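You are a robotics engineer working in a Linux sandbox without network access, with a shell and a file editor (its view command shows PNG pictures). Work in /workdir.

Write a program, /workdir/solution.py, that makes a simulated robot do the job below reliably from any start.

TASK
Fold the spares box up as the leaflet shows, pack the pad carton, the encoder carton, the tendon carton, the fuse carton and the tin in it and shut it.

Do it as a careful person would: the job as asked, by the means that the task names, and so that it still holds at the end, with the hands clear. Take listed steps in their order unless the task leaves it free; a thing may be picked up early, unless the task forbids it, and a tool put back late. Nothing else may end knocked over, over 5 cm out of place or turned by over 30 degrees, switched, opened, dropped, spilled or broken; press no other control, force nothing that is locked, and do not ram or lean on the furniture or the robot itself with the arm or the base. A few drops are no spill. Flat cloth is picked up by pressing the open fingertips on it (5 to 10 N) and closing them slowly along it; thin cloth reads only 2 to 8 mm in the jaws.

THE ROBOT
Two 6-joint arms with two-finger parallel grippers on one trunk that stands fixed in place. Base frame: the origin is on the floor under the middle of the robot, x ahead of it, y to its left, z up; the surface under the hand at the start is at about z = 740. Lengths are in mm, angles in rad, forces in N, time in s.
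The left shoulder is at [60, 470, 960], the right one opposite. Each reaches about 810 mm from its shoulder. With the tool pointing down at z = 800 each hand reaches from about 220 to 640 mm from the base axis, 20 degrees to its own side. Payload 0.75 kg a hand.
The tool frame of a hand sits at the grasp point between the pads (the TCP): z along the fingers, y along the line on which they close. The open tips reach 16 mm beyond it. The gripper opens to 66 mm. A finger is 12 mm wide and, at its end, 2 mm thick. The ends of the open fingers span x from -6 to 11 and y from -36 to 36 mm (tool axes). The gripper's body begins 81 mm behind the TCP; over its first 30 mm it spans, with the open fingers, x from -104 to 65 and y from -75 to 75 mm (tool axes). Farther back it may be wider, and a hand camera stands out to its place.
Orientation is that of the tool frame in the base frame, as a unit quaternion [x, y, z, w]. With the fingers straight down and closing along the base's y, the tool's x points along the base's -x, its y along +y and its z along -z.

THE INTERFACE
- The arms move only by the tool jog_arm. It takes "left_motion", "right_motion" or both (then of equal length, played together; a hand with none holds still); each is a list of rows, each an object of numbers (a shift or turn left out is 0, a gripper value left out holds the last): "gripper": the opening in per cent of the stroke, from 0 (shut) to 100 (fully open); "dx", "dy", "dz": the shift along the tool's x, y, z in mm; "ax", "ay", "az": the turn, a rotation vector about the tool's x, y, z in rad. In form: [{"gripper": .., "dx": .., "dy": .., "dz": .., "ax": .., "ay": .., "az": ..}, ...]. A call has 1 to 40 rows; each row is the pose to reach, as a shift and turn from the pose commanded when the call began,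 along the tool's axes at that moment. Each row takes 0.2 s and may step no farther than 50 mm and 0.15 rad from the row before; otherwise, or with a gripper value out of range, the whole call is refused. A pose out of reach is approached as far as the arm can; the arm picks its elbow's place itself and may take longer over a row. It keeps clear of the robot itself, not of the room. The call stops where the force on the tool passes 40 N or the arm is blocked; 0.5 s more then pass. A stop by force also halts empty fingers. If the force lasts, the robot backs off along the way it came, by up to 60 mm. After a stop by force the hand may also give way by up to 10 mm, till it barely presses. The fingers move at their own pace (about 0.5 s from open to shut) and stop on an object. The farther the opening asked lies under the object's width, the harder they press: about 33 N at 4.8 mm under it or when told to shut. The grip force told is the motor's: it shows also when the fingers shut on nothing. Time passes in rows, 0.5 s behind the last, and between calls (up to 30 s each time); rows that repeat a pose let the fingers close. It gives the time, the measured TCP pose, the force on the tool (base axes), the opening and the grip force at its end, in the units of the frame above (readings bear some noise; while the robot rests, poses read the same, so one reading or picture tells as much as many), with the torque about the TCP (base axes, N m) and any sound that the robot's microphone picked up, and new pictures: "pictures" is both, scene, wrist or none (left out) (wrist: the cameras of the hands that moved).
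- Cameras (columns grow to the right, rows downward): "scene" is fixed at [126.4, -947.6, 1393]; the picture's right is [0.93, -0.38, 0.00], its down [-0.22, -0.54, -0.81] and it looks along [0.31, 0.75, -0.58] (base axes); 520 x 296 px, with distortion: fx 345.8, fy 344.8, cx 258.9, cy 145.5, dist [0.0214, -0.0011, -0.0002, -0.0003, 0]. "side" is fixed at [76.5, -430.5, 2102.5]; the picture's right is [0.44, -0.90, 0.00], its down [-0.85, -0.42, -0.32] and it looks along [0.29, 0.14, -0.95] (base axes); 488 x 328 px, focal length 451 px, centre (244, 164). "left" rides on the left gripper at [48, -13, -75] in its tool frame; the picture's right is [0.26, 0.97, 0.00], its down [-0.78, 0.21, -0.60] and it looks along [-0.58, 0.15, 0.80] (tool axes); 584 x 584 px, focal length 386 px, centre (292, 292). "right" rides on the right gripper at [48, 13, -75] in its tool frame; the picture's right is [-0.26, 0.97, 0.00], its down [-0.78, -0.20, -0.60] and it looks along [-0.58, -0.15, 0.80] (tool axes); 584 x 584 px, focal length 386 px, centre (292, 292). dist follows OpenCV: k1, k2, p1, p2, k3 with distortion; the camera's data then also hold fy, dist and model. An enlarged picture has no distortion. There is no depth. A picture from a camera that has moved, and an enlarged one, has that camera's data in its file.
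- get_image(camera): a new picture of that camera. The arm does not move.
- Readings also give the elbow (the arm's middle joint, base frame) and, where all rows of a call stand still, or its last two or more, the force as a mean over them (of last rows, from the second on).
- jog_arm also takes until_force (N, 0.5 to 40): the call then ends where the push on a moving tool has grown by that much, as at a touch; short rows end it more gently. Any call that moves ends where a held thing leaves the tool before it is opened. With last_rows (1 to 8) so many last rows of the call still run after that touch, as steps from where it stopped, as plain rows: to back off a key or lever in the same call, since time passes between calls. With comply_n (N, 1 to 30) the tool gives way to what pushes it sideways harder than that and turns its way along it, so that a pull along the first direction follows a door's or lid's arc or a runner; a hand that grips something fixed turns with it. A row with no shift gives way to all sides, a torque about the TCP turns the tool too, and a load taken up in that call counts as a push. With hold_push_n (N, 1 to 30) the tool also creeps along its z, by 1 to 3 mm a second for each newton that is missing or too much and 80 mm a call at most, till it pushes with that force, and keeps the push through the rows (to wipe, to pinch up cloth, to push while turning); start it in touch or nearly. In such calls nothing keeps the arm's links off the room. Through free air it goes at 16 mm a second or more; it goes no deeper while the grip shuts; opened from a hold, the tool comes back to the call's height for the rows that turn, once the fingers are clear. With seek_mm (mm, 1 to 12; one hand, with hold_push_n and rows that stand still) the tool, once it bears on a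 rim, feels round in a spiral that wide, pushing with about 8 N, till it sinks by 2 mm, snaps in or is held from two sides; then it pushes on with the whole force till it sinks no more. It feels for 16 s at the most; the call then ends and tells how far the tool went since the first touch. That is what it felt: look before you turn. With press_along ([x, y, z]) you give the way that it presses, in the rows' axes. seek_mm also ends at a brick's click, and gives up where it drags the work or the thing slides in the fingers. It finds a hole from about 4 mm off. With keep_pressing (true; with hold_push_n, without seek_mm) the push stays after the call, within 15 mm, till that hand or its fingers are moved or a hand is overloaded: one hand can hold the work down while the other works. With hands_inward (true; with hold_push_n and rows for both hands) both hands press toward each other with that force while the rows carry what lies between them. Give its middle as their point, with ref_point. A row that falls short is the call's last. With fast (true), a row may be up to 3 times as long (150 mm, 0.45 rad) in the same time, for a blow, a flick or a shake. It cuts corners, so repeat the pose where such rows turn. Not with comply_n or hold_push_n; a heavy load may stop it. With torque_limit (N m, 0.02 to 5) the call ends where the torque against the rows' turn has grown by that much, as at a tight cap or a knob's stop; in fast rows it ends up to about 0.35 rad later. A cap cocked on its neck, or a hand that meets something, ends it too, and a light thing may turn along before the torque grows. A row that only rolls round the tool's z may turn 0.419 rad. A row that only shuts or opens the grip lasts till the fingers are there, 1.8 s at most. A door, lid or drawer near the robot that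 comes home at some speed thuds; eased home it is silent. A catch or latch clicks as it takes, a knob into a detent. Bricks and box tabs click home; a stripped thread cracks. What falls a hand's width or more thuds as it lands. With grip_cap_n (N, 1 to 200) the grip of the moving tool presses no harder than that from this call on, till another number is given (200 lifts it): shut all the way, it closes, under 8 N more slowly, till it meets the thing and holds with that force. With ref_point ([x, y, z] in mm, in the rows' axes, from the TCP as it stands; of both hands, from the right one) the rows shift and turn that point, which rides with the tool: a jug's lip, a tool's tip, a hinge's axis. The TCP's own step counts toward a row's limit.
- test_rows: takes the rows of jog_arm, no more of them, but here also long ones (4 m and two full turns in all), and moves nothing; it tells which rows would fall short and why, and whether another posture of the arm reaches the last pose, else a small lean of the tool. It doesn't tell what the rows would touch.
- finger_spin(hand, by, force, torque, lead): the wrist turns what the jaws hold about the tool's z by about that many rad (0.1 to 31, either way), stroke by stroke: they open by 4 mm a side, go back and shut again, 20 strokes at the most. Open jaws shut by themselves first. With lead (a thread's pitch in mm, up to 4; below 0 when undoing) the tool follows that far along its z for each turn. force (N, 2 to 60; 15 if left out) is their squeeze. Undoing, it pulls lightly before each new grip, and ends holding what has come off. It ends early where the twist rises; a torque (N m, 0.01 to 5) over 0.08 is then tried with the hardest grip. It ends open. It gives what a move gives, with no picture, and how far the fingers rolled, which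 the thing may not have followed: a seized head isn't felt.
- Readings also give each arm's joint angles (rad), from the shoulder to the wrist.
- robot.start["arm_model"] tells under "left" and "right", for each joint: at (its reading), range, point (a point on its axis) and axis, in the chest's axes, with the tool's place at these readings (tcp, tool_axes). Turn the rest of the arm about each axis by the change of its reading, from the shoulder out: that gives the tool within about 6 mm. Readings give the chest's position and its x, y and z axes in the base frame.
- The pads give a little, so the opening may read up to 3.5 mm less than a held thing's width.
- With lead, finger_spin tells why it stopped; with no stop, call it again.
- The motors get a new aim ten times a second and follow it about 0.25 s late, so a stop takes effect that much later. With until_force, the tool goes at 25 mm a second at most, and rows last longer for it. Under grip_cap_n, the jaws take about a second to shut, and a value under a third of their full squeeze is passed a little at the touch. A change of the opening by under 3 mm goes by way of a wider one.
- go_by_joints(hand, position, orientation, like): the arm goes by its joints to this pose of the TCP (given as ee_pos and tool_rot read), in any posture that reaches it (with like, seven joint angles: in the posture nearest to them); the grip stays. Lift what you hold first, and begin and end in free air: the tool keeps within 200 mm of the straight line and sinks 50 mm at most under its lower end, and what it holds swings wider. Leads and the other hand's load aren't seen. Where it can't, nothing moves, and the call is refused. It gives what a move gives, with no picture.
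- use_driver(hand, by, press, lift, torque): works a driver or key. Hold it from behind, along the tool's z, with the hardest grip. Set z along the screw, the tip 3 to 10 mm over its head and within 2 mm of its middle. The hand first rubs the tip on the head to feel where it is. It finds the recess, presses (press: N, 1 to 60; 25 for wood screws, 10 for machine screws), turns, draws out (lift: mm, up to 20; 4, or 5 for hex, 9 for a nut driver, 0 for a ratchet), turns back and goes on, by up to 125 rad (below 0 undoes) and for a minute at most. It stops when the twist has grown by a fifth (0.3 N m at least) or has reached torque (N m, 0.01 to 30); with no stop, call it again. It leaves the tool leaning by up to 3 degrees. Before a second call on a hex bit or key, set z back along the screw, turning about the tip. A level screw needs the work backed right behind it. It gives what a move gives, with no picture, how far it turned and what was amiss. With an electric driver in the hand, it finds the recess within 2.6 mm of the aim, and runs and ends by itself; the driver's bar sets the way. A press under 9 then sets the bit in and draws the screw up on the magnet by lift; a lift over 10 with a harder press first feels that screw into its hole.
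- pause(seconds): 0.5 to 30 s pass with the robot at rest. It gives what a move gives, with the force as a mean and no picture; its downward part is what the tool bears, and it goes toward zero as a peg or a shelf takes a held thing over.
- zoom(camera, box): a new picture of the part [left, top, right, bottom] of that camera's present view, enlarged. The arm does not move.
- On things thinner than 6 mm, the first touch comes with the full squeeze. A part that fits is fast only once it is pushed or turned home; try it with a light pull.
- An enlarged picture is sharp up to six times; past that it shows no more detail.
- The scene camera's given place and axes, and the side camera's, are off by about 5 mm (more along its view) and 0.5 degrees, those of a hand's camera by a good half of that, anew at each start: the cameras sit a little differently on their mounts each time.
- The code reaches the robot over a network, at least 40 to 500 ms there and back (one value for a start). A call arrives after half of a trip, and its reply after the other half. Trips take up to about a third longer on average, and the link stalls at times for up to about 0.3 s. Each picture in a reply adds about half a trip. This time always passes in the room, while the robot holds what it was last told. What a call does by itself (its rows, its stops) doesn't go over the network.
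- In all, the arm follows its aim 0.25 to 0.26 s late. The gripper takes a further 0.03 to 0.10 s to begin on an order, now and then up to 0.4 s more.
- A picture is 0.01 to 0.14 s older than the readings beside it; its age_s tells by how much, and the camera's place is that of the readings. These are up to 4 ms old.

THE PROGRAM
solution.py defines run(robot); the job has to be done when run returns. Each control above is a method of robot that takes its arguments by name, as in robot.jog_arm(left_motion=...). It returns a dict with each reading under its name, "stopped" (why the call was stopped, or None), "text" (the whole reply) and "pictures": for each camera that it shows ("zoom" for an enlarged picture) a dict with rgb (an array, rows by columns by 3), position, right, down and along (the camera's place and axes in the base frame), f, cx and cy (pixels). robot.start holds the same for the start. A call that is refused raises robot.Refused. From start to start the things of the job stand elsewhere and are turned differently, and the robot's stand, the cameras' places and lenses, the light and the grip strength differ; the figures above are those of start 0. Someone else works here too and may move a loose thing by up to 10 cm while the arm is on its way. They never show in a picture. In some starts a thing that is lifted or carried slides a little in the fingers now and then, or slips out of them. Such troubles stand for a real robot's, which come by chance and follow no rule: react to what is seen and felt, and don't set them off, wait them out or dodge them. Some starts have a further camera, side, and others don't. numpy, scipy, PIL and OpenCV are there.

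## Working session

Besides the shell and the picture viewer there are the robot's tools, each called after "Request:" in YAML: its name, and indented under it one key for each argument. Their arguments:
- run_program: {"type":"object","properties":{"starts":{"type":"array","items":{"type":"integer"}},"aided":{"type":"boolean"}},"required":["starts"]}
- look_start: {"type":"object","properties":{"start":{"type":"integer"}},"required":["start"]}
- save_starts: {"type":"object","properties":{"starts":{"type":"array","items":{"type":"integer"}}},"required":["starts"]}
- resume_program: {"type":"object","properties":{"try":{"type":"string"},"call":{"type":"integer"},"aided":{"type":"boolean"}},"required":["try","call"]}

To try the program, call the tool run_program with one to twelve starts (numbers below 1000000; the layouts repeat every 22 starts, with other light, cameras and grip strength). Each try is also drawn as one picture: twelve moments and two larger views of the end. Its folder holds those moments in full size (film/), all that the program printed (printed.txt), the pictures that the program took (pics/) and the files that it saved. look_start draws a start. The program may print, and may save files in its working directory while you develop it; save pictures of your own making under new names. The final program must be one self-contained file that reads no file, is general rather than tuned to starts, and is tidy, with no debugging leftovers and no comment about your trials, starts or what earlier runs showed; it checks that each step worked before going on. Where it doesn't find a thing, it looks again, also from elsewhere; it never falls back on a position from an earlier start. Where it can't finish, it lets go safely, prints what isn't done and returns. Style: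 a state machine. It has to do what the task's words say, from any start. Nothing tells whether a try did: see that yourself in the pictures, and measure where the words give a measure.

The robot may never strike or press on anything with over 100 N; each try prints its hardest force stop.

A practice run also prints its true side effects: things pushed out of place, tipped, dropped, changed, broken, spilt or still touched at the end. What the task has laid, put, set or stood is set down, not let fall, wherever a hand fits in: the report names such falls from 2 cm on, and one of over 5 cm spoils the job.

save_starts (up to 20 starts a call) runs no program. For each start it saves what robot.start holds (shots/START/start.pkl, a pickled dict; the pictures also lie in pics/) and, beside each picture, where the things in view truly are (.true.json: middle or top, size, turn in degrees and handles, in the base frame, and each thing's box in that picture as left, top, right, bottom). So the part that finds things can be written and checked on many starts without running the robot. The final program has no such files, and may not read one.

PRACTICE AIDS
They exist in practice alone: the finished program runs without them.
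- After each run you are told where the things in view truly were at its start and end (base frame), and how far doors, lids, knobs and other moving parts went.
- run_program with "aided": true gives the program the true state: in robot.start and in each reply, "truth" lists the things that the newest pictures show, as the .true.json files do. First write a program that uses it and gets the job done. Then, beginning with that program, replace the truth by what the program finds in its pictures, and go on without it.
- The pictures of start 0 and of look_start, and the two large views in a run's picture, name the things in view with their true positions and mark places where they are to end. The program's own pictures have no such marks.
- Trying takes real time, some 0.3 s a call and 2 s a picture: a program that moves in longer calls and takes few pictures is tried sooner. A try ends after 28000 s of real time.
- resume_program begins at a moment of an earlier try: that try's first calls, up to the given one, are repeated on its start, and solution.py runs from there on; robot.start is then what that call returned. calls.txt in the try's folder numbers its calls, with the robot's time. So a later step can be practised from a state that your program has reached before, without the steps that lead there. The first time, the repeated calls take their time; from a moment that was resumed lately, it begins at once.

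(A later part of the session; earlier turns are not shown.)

```bash
cd /workdir; ls; wc -l src/*; cat b; cat build.py; cat ex/all.py
```

```text
b
build.py
ex
old
out
pics
runs
shots
solution.py
src
start0
tools
    97 src/a_geom.py
   292 src/b_arm.py
    96 src/c_box.py
   339 src/d_vision.py
   112 src/e_table.py
   214 src/f_rig.py
   518 src/g_moves.py
   189 src/h_carry.py
   268 src/i_job.py
   103 src/z_dev.py
  2228 total
#!/bin/bash
# ./b ex/p.py [run call]
cd /workdir
if [ -n "$2" ]; then ./build.py $1 $(ls runs/$2*/snap_$(printf %03d $3)_*.pkl | head -1); else ./build.py $1; fi
#!/usr/bin/env python3
"""build.py [experiment.py [snapshot.pkl]] -> solution.py"""
import sys,glob,base64,zlib
s=''.join(open(f).read().rstrip('\n')+'\n\n\n' for f in sorted(glob.glob('/workdir/src/[a-y]_*.py')))
if len(sys.argv)>1:
    s+=open('/workdir/src/z_dev.py').read()+open(sys.argv[1]).read()
    s+='\nSNAP = '+(repr(base64.b64encode(zlib.compress(open(sys.argv[2],'rb').read()))) if len(sys.argv)>2 else 'None')+'\n'
open('/workdir/solution.py','w').write(s.rstrip('\n')+'\n'); compile(s,'s','exec'); print(len(s.splitlines()),'lines')
```

```bash
cd /workdir; cat src/a_geom.py src/b_arm.py src/c_box.py
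```

```text
"""Folds the spares box as its leaflet shows, packs the four cartons and the tin, and shuts it.

Lengths are in mm. A pose is a 4 x 4 matrix; a hand's pose is that of the point midway between
its fingertips. The box frame lies on the table under the middle of the box's floor, with y
toward the front wall and z up.
"""
import collections
import contextlib
import copy
import itertools
import re

import cv2
import numpy as np
from scipy.ndimage import distance_transform_edt, map_coordinates
from scipy.spatial.transform import Rotation

X, Y, Z = np.eye(3)
TABLE = 740.0


# ---------------------------------------------------------------- geometry

def vec(*values):
    return np.array(values, float)


def unit(v):
    return v / np.linalg.norm(v, axis=-1, keepdims=True)


def sind(degrees):
    return np.sin(np.radians(degrees))


def cosd(degrees):
    return np.cos(np.radians(degrees))


def wrap(angle):
    return (angle + np.pi) % (2 * np.pi) - np.pi


def rot(rotvec):
    return cv2.Rodrigues(np.asarray(rotvec, float))[0]


def rotvec(matrix):
    return Rotation.from_matrix(matrix).as_rotvec()


def pose(position=(0, 0, 0), axes=np.eye(3)):
    out = np.eye(4)
    out[:3, :3], out[:3, 3] = axes, position
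    return out


def on_table(place, height=0.0):
    """The pose of a thing that lies at (x, y, yaw)."""
    return pose((place[0], place[1], TABLE + height), rot(Z * place[2]))


def turn(axis, angle, point=(0, 0, 0)):
    """The rigid motion that turns by `angle` (rad) about `axis` through `point`."""
    axes = rot(axis * angle)
    return pose(point - axes @ point, axes)


def hand_pose(position, along, across):
    """A pose with the fingers pointing `along` and closing, as nearly as may be, `across`."""
    z = unit(along)
    y = unit(across - z * (across @ z))
    return pose(position, np.column_stack([np.cross(y, z), y, z]))


def carry(frame, points):
    return np.asarray(points, float) @ frame[:3, :3].T + frame[:3, 3]


def shifted(frame, shift):
    return pose(shift) @ frame


def blend(a, b, share):
    spin = rotvec(a[:3, :3].T @ b[:3, :3])
    return pose(a[:3, 3] + share * (b[:3, 3] - a[:3, 3]), a[:3, :3] @ rot(share * spin))


def apart(a, b):
    """The distance (mm) and the angle (rad) between two poses."""
    return np.linalg.norm(a[:3, 3] - b[:3, 3]), np.linalg.norm(rotvec(a[:3, :3].T @ b[:3, :3]))


class Trouble(Exception):
    """A step did not go as it should."""


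# ---------------------------------------------------------------- the arms

TIP = pose((3.6, 0, 16))                                   # the fingertips' middle, seen from the TCP
STROKE = 66.0                                              # the fingers' widest opening
JOINTS = [0, 1, 3, 4, 5, 6]                                # the readings that are real joints
PLAY = vec(3.0, 15.0, 9.5, 3.0, 4.5, 2.5) * 1e-3           # half of each joint's dead band, rad
SAG = vec(0, 2.3, 1.7, 0, 0, 0) * 1e-3                     # rad per N m of the arm's weight
STIFFNESS = vec(75, 220, 170, 60, 100, 10)                 # N m per rad
JOINT_STEP = vec(0.10, 0.08, 0.11, 0.13, 0.13, 0.25)       # rad per row in free travel
FORWARD = np.column_stack([-Z, Y, X])                      # the tool's axes with a straight wrist
BODY = np.array([[(-30, -75, -135), (30, 75, -97)], [(-108, -25, -140), (0, 25, -97)],
                 [(20, -35, -130), (70, 35, -80)], [(-40, -40, -260), (40, 40, -135)]], float)


def hand_blocks(opening, load=None):
    """Opposite corners of blocks that bound a hand, in its own frame: the body's first, then the rest."""
    blocks = list(BODY)
    for near, far in ((0, 8), (8, 20), (20, 34), (34, 52), (52, 97)):
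        half, thickness = min(6 + 0.18 * (near + far), 33), min(2 + 0.225 * (near + far), 30)
        blocks += [[(-half, y, -far), (half, y + thickness, -near)] for y in (opening / 2, -opening / 2 - thickness)]
    return np.array(blocks + ([] if load is None else [[load.min(axis=0), load.max(axis=0)]]))


def block_points(blocks, count):
    """A lattice of points in each block, `count` along each edge."""
    shares = np.array(list(itertools.product(np.linspace(0, 1, count), repeat=3)))
    return (blocks[:, :1] + shares * np.diff(blocks, axis=1)).reshape(-1, 3)


def gap(hand, blocks, obstacles):
    """The distance between a hand's blocks and the nearest of the obstacles' points, up to 60."""
    local = (obstacles - hand[:3, 3]) @ hand[:3, :3]
    local = local[np.all((local > blocks[:, 0].min(axis=0) - 60) & (local < blocks[:, 1].max(axis=0) + 60), axis=1)]
    outside = np.maximum(blocks[:, 0] - local[:, None], local[:, None] - blocks[:, 1])
    return (np.linalg.norm(np.maximum(outside, 0), axis=2) + np.minimum(outside.max(axis=2), 0)).min(initial=60)


def clearance(hand, blocks, obstacles):
    """The same, with the table and the robot's trunk as further obstacles."""
    corners = carry(hand, block_points(blocks, 2))
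    return min(gap(hand, blocks, obstacles), corners[:, 2].min() - TABLE, off_trunk(corners) + 12)


def off_trunk(points):
    """How far the points are from the space that the robot keeps free round its trunk."""
    return (points[:, ::2] - (178, 855)).max(axis=1).min()


HULL = block_points(hand_blocks(STROKE), 3)


class Arm:
    """One arm's kinematics, and what it was last told.

    Joint vectors are true angles: the motors' readings plus `zero`, which is found from pictures.
    """

    def __init__(self, start, name):
        model = start["arm_model"][name]
        points = np.array(model["point"]) + start["chest position"]
        self.name = name
        self.sign = model["axis"][0][2]
        self.limits = np.array(model["range"])[JOINTS]
        self.shoulder = points[1]
        upper = points[3] - points[1]
        self.upper = np.linalg.norm(upper)
        self.fore = np.linalg.norm(points[5] - points[3])
        self.hand = np.linalg.norm(np.add(model["tcp"], start["chest position"]) - points[5])
        heading = rot(Z * self.sign * model["at"][0]) @ X
        self.crank = np.arctan2(upper @ heading, upper[2]) - model["at"][1]
        self.zero = np.zeros(6)
        self.bias = np.zeros(6)         # lag that sag and dead band leave unexplained
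        self.drive = np.zeros(6)        # the side of its dead band on which each joint is driven
        self.effort = np.zeros(6)       # how far each joint is commanded beyond its goal, to push
        self.told = None                # the TCP pose that the robot takes as commanded
        self.opening = STROKE
        self.busy = False               # whether it holds the box while the other hand works
        self.load = None                # points of the thing that it carries, in the hand's frame
        self.read(start)
        self.goal = self.joints

    def read(self, reply):
        self.tcp = pose(reply[self.name + "_ee_pos"],
                        Rotation.from_quat(reply[self.name + "_tool_rot"]).as_matrix())
        self.motors = np.array(reply[self.name + "_joint angles"])[JOINTS]
        self.width = reply[self.name + "_grip_width"]
        self.force = np.linalg.norm(reply[self.name + "_contact_force"])
        for _ in range(2):              # the pose is read more finely than the angles
            tip, axes, points = self.chain(self.motors)
            wanted = self.tcp @ TIP
            jacobian = np.vstack([np.cross(axes, tip[:3, 3] - points).T / 0.1, axes.T / 0.001])
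            miss = np.r_[(wanted - tip)[:3, 3] / 0.1, rotvec(wanted[:3, :3] @ tip[:3, :3].T) / 0.001]
            self.motors += np.linalg.solve(jacobian.T @ jacobian + np.eye(6) / 0.001 ** 2, jacobian.T @ miss)

    @property
    def joints(self):
        return self.motors + self.zero

    @property
    def pose(self):
        return self.fk(self.joints)

    @property
    def aimed(self):
        return self.fk(self.goal)

    def chain(self, q):
        """The hand's pose, and each joint's axis and a point on it."""
        base = rot(Z * self.sign * q[0])
        elbow = self.shoulder + base @ rot(Y * (q[1] + self.crank)) @ Z * self.upper
        fore = base @ rot(Y * (q[1] + q[2] - np.pi / 2))
        wrist = elbow + fore[:, 0] * self.fore
        bent = fore @ rot(X * self.sign * q[3]) @ rot(Y * q[4])
        tip = pose(wrist + bent[:, 0] * self.hand, bent @ rot(X * self.sign * q[5]) @ FORWARD) @ TIP
        axes = np.array([Z * self.sign, base[:, 1], base[:, 1], fore[:, 0] * self.sign,
                         bent[:, 1], bent[:, 0] * self.sign])
        return tip, axes, np.array([self.shoulder, self.shoulder, elbow, wrist, wrist, wrist])

    def fk(self, q):
        return self.chain(q)[0]

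    def ik(self, tip, margin=0.03):
        """The joints for a hand pose, elbow up and wrist bent down; None where it is out of reach."""
        reach = carry(tip, -TIP[:3, 3] - Z * self.hand) - self.shoulder
        span = np.linalg.norm(reach)
        if not 150 < span < self.upper + self.fore - 4:
            return None
        heading = np.arctan2(reach[1], reach[0])
        lift = np.arccos((self.upper ** 2 + span ** 2 - self.fore ** 2) / (2 * self.upper * span))
        bend = np.arccos((span ** 2 - self.upper ** 2 - self.fore ** 2) / (2 * self.upper * self.fore))
        q1 = np.arccos(reach[2] / span) - lift - self.crank
        q2 = bend + self.crank
        m = (rot(Z * heading) @ rot(Y * (q1 + q2 - np.pi / 2))).T @ tip[:3, :3] @ FORWARD.T
        q = vec(self.sign * heading, q1, q2, self.sign * np.arctan2(m[1, 0], -m[2, 0]),
                np.arccos(np.clip(m[0, 0], -1, 1)), self.sign * np.arctan2(m[0, 1], m[0, 2]))
        motors = q - self.zero
        margin = margin * vec(1, 0.25, 1, 1, 1, 1)
        inside = (motors > self.limits[:, 0] + margin).all() and (motors < self.limits[:, 1] - margin).all()
        return q if inside and q[4] > 0.2 else None

    def solve(self, tip):
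        q = self.ik(tip, margin=0.0)
        if q is None:
            raise Trouble(f"the {self.name} hand can't reach {np.round(tip[:3, 3])}")
        return q

    def sag(self, q):
        """How far the arm's weight turns each joint from its command."""
        tip, axes, points = self.chain(q)
        shoulder, elbow, wrist = points[1:4]
        outer = 0.73 * (0.3 * elbow + 0.7 * wrist) + 0.72 * (0.55 * wrist + 0.45 * tip[:3, 3])
        inner = 0.8 * (0.28 * shoulder + 0.72 * elbow)
        lever = np.cross(axes[1], Z) * 9.81e-3
        return SAG * vec(0, (inner + outer - 2.25 * shoulder) @ lever, (outer - 1.45 * elbow) @ lever, 0, 0, 0)

    def command(self, q):
        """The TCP pose to command so that the joints come to rest at q."""
        drive = np.clip(self.drive + self.effort / PLAY * 6, -1, 1)
        return self.fk(q - self.zero - self.sag(q) - self.bias + PLAY * drive + self.effort) @ pose(-TIP[:3, 3])

    def pushing(self, q, force, point=None):
        """The effort with which the hand, at the joints q, exerts the force at the point or its tips."""
        tip, axes, pivots = self.chain(q)
        return np.cross(axes, (tip[:3, 3] if point is None else point) - pivots) @ force * 1e-3 / STIFFNESS

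    def strain(self, poses):
        """How awkward it is to pass through these poses; infinite if it can't be done."""
        joints = []
        for tip in poses:
            joints.append(self.ik(tip, margin=0.1))
            if (joints[-1] is None or joints[-1][4] < 0.28 or np.abs(joints[-1] - joints[-2:][0]).max() > 2
                    or off_trunk(carry(tip, HULL)) < 6):
                return np.inf
        q = np.array(joints)
        span = np.abs(self.upper + self.fore * np.exp(1j * (q[:, 2] - self.crank)))
        return np.max((np.maximum(span - 520, 0) / 35) ** 2 + (np.maximum(330 - span, 0) / 25) ** 2
                      + (np.maximum(0.5 - q[:, 4], 0) / 0.2) ** 2 + (q[:, 5] / 2.4) ** 6)

    def line(self, poses, speed, spin):
        """Joint vectors, one a row, that lead from the last goal straight through the poses."""
        out, here, q = [], self.aimed, self.goal
        for there in poses:
            length, angle = apart(here, there)
            count = max(1, int(np.ceil(max(length / speed, angle / spin) * 5 - 1e-6)))
            for i in range(1, count + 1):
                following = self.solve(blend(here, there, i / count))
                if np.abs(following - q).max() > 1.0:
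                    raise Trouble(f"the {self.name} wrist would have to flip")
                out += self.sweep(q, following)
                q = following
            here = there
        return out

    @staticmethod
    def sweep(start, end):
        """Joint vectors, one a row, that lead evenly from start to end."""
        count = max(1, int(np.ceil(np.abs((end - start) / JOINT_STEP).max())))
        return list(start + np.outer(np.arange(1, count + 1) / count, end - start))


class Hands:
    """Moves the arms, making up for their joints' sag and dead band."""

    def __init__(self, robot):
        self.robot = robot
        self.left, self.right = Arm(robot.start, "left"), Arm(robot.start, "right")
        self.clicks = 0

    def call(self, control, **arguments):
        try:
            reply = getattr(self.robot, control)(**arguments)
        except self.robot.Refused as refusal:
            raise Trouble(f"{control} was refused: {refusal}") from None
        for arm in (self.left, self.right):
            if arm.name + "_ee_pos" in reply:
                arm.read(reply)
        self.clicks += sum(line.count("click") for line in reply["text"].splitlines() if line.startswith("heard"))
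        return reply

    def anchor(self, arm):
        """Makes the commanded pose known, by commanding the pose that the arm is in."""
        arm.goal, arm.drive, arm.effort = arm.joints, np.zeros(6), np.zeros(6)
        arm.told = arm.command(arm.goal)
        try:
            if self.call("go_by_joints", hand=arm.name, position=arm.told[:3, 3].tolist(),
                         orientation=Rotation.from_matrix(arm.told[:3, :3]).as_quat().tolist())["stopped"]:
                arm.told = arm.tcp
        except Trouble:
            arm.told = arm.tcp

    def play(self, arm, track, free=True, **options):
        """Plays (joints, opening, effort), one a row; `free` tells that the hand touches nothing."""
        if arm.told is None:
            self.anchor(arm)
        pending, last = [], arm.joints if free else arm.goal
        for q, opening, arm.effort in track:
            arm.drive = np.clip(arm.drive + (q - last) / 0.002, -1, 1)
            pending.append((arm.command(q), opening))
            last = q
        arm.goal, arm.opening, _ = track[-1]
        while pending:
            rows, here = [], arm.told
            for there, opening in pending:
                parts = int(np.divide(apart(here, there), (48, 0.145)).max()) + 1
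                rows += [(blend(here, there, k / parts), opening) for k in range(1, parts + 1)]
                here = there
            origin, arm.told, pending = np.linalg.inv(arm.told), rows[:40][-1][0], rows[40:]
            motion = [self.row(origin @ there, opening) for there, opening in rows[:40]]
            reply = self.call("jog_arm", **{arm.name + "_motion": motion}, **options)
            fault = reply["stopped"] or "out of reach" * ("out of reach" in reply["text"])
            if "held thing" in fault and arm.load is None:          # card slides between the fingers as it folds
                row = re.search(r"row (\d+)", fault)
                pending = rows[(int(row[1]) if row else len(motion)) - 1:]
                planned = arm.goal, arm.drive, arm.effort
                self.anchor(arm)
                arm.goal, arm.drive, arm.effort = planned
            elif fault:
                arm.told, arm.goal = None, arm.joints
                raise Trouble(fault)

    @staticmethod
    def row(step, opening):
        values = [*step[:3, 3], *rotvec(step[:3, :3]), np.clip(100 * opening / STROKE, 0, 100)]
        return dict(zip(("dx", "dy", "dz", "ax", "ay", "az", "gripper"), map(float, values)))

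    def move(self, arm, poses, opening=None, speed=120.0, spin=0.6, free=True, **options):
        """Leads a hand straight through the poses, at `speed` mm and `spin` rad a second at most."""
        opening = arm.opening if opening is None else opening
        self.play(arm, [(q, opening, np.zeros(6)) for q in arm.line(poses, speed, spin)], free, **options)

    def follow(self, arm, steps, **options):
        """Leads a hand, in touch with its work, through (pose, opening[, force[, point]]), one a row."""
        track = []
        for there, opening, *push in steps:
            q = arm.solve(there)
            track.append((q, opening, arm.pushing(q, *push) if push else np.zeros(6)))
        self.play(arm, track, False, **options)

    def settle(self, arm, within=1.5):
        """In free air, corrects the hand until it is that near its goal."""
        for _ in range(3):
            miss = arm.joints - arm.goal
            if apart(arm.pose, arm.aimed)[0] < within and np.abs(miss).max() < 0.012:
                break
            arm.bias += 0.5 * np.clip(miss, -0.012, 0.012) * (np.abs(arm.drive) > 0.9)
            self.play(arm, [(arm.goal, arm.opening, arm.effort)])

    def grip(self, arm, opening, **options):
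        self.play(arm, [(arm.goal, opening, arm.effort)] * 2, False, **options)

    def lift(self, arm, height, **options):
        self.move(arm, [shifted(arm.aimed, Z * height)], **options)
# ---------------------------------------------------------------- the box's shape

CARD = 2.5                      # thickness


def both_halves(half):
    return half + [(-x, y) for x, y in half[::-1]]


def make_panels():
    """name: (parent, a point of the crease, the way out from it, outline), as the blank lies flat."""
    panels = {
        "floor": (None, (0, 0), Y, both_halves([(81.4, 86.6), (81.4, -86.7)])),
        "front": ("floor", (0, 86.6), Y, both_halves([(83, 137.6), (83, 86.6)])),
        "rim": ("front", (0, 137.6), Y, both_halves([(78.8, 144.4), (78.8, 137.6)])),
        "inner": ("rim", (0, 144.4), Y, both_halves([(27, 193.5), (28.5, 196.6), (61.5, 196.6), (63, 193.5),
                                                     (76, 193.5), (78.8, 144.4)])),
        "back": ("floor", (0, -86.7), -Y, both_halves([(81.5, -86.7), (81.5, -137.5)])),
        "lid": ("back", (0, -137.5), -Y, both_halves([(77.5, -137.5), (77.5, -301.3)])),
        "flap": ("lid", (0, -301.3), -Y, both_halves([(72.3, -301.3), (60.5, -344.3)])),
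    }
    side = [(81.4, 84.1), (132.5, 84.1), (132.5, -84.1), (81.4, -84.1)]
    ear = [(84.8, 142.4), (120.8, 142.4), (130.8, 122.7), (130.8, 83.2), (84.8, 83.2)]
    wing = [(77.5, -144.3), (86, -146.3), (94, -151.5), (103, -161), (111.5, -174.5), (120.2, -191.7),
            (120.2, -278), (77.5, -294.3)]
    for s in (1, -1):
        panels["side", s] = ("floor", (81.4 * s, 0), X * s, [(x * s, y) for x, y in side])
        for e in (1, -1):
            panels["ear", s, e] = (("side", s), (0, 83.2 * e), Y * e, [(x * s, y * e) for x, y in ear])
        panels["wing", s] = ("lid", (76.4 * s, 0), X * s, [(x * s, y) for x, y in wing])
    return {name: (parent, vec(*point, CARD / 2), way, np.array([(x, y, CARD / 2) for x, y in outline]))
            for name, (parent, point, way, outline) in panels.items()}


PANELS = make_panels()
CREASES = list(PANELS)[1:]
SIDES = [("side", -1), ("side", 1)]
WINGS = [("wing", -1), ("wing", 1)]
EARS = [("ear", 1, -1), ("ear", -1, -1), ("ear", 1, 1), ("ear", -1, 1)]


def edge_samples(step=4.0):
    """Points along all the panels' outlines, the outward direction at each, and its panel's number."""
    points, outward, panels = [], [], []
    for number, (_, _, _, outline) in enumerate(PANELS.values()):
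        for a, b in zip(outline, np.roll(outline, -1, axis=0)):
            length = np.linalg.norm(b - a)
            normal = np.cross(b - a, Z) / length
            for s in np.linspace(2.5, length - 2.5, max(2, int(length / step))) if length >= 8 else ():
                points.append(a + (b - a) * s / length)
                outward.append(normal * np.sign(normal @ (a - outline.mean(axis=0))))
                panels.append(number)
    return np.array(points), np.array(outward), np.array(panels)


def surface_samples(step=18):
    """Points spread over all the panels, and each one's panel's number."""
    points, panels = list(EDGES[0][::2]), list(EDGES[2][::2])
    for number, (_, _, _, outline) in enumerate(PANELS.values()):
        low, high = outline.min(axis=0) + step, outline.max(axis=0) - step / 2
        for x, y in itertools.product(np.arange(low[0], high[0], step), np.arange(low[1], high[1], step)):
            points.append((x, y, CARD / 2))
            panels.append(number)
    return np.array(points), np.array(panels)


def lineage(name):
    """The creases between a panel and the floor."""
    return [] if name == "floor" else [name] + lineage(PANELS[name][0])


EDGES = edge_samples()
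SURFACE = surface_samples()
CARRIES = np.array([[crease in lineage(name) for name in PANELS] for crease in CREASES])
HINGES = {name: np.cross(PANELS[name][2], Z) for name in CREASES}


def folded(angles, floor=np.eye(4)):
    """Where each panel is carried when the creases are at these angles (degrees; flat if left out)."""
    frames = {"floor": floor}
    for name in CREASES:
        parent, point = PANELS[name][:2]
        frames[name] = frames[parent] @ turn(HINGES[name], np.radians(angles.get(name, 0.0)), point)
    return frames


def breadth(name):
    """How far a panel reaches from its crease, tabs aside."""
    _, point, way, outline = PANELS[name]
    return ((outline - point) @ way).max() - 3.1 * (name == "inner")


def crease_frame(name, station=0.0):
    """A frame on the table under a crease of the flat blank, with y pointing out from it."""
    _, point, way, _ = PANELS[name]
    return pose(point * (1, 1, 0) + np.abs(HINGES[name]) * station, np.column_stack([HINGES[name], way, Z]))
```

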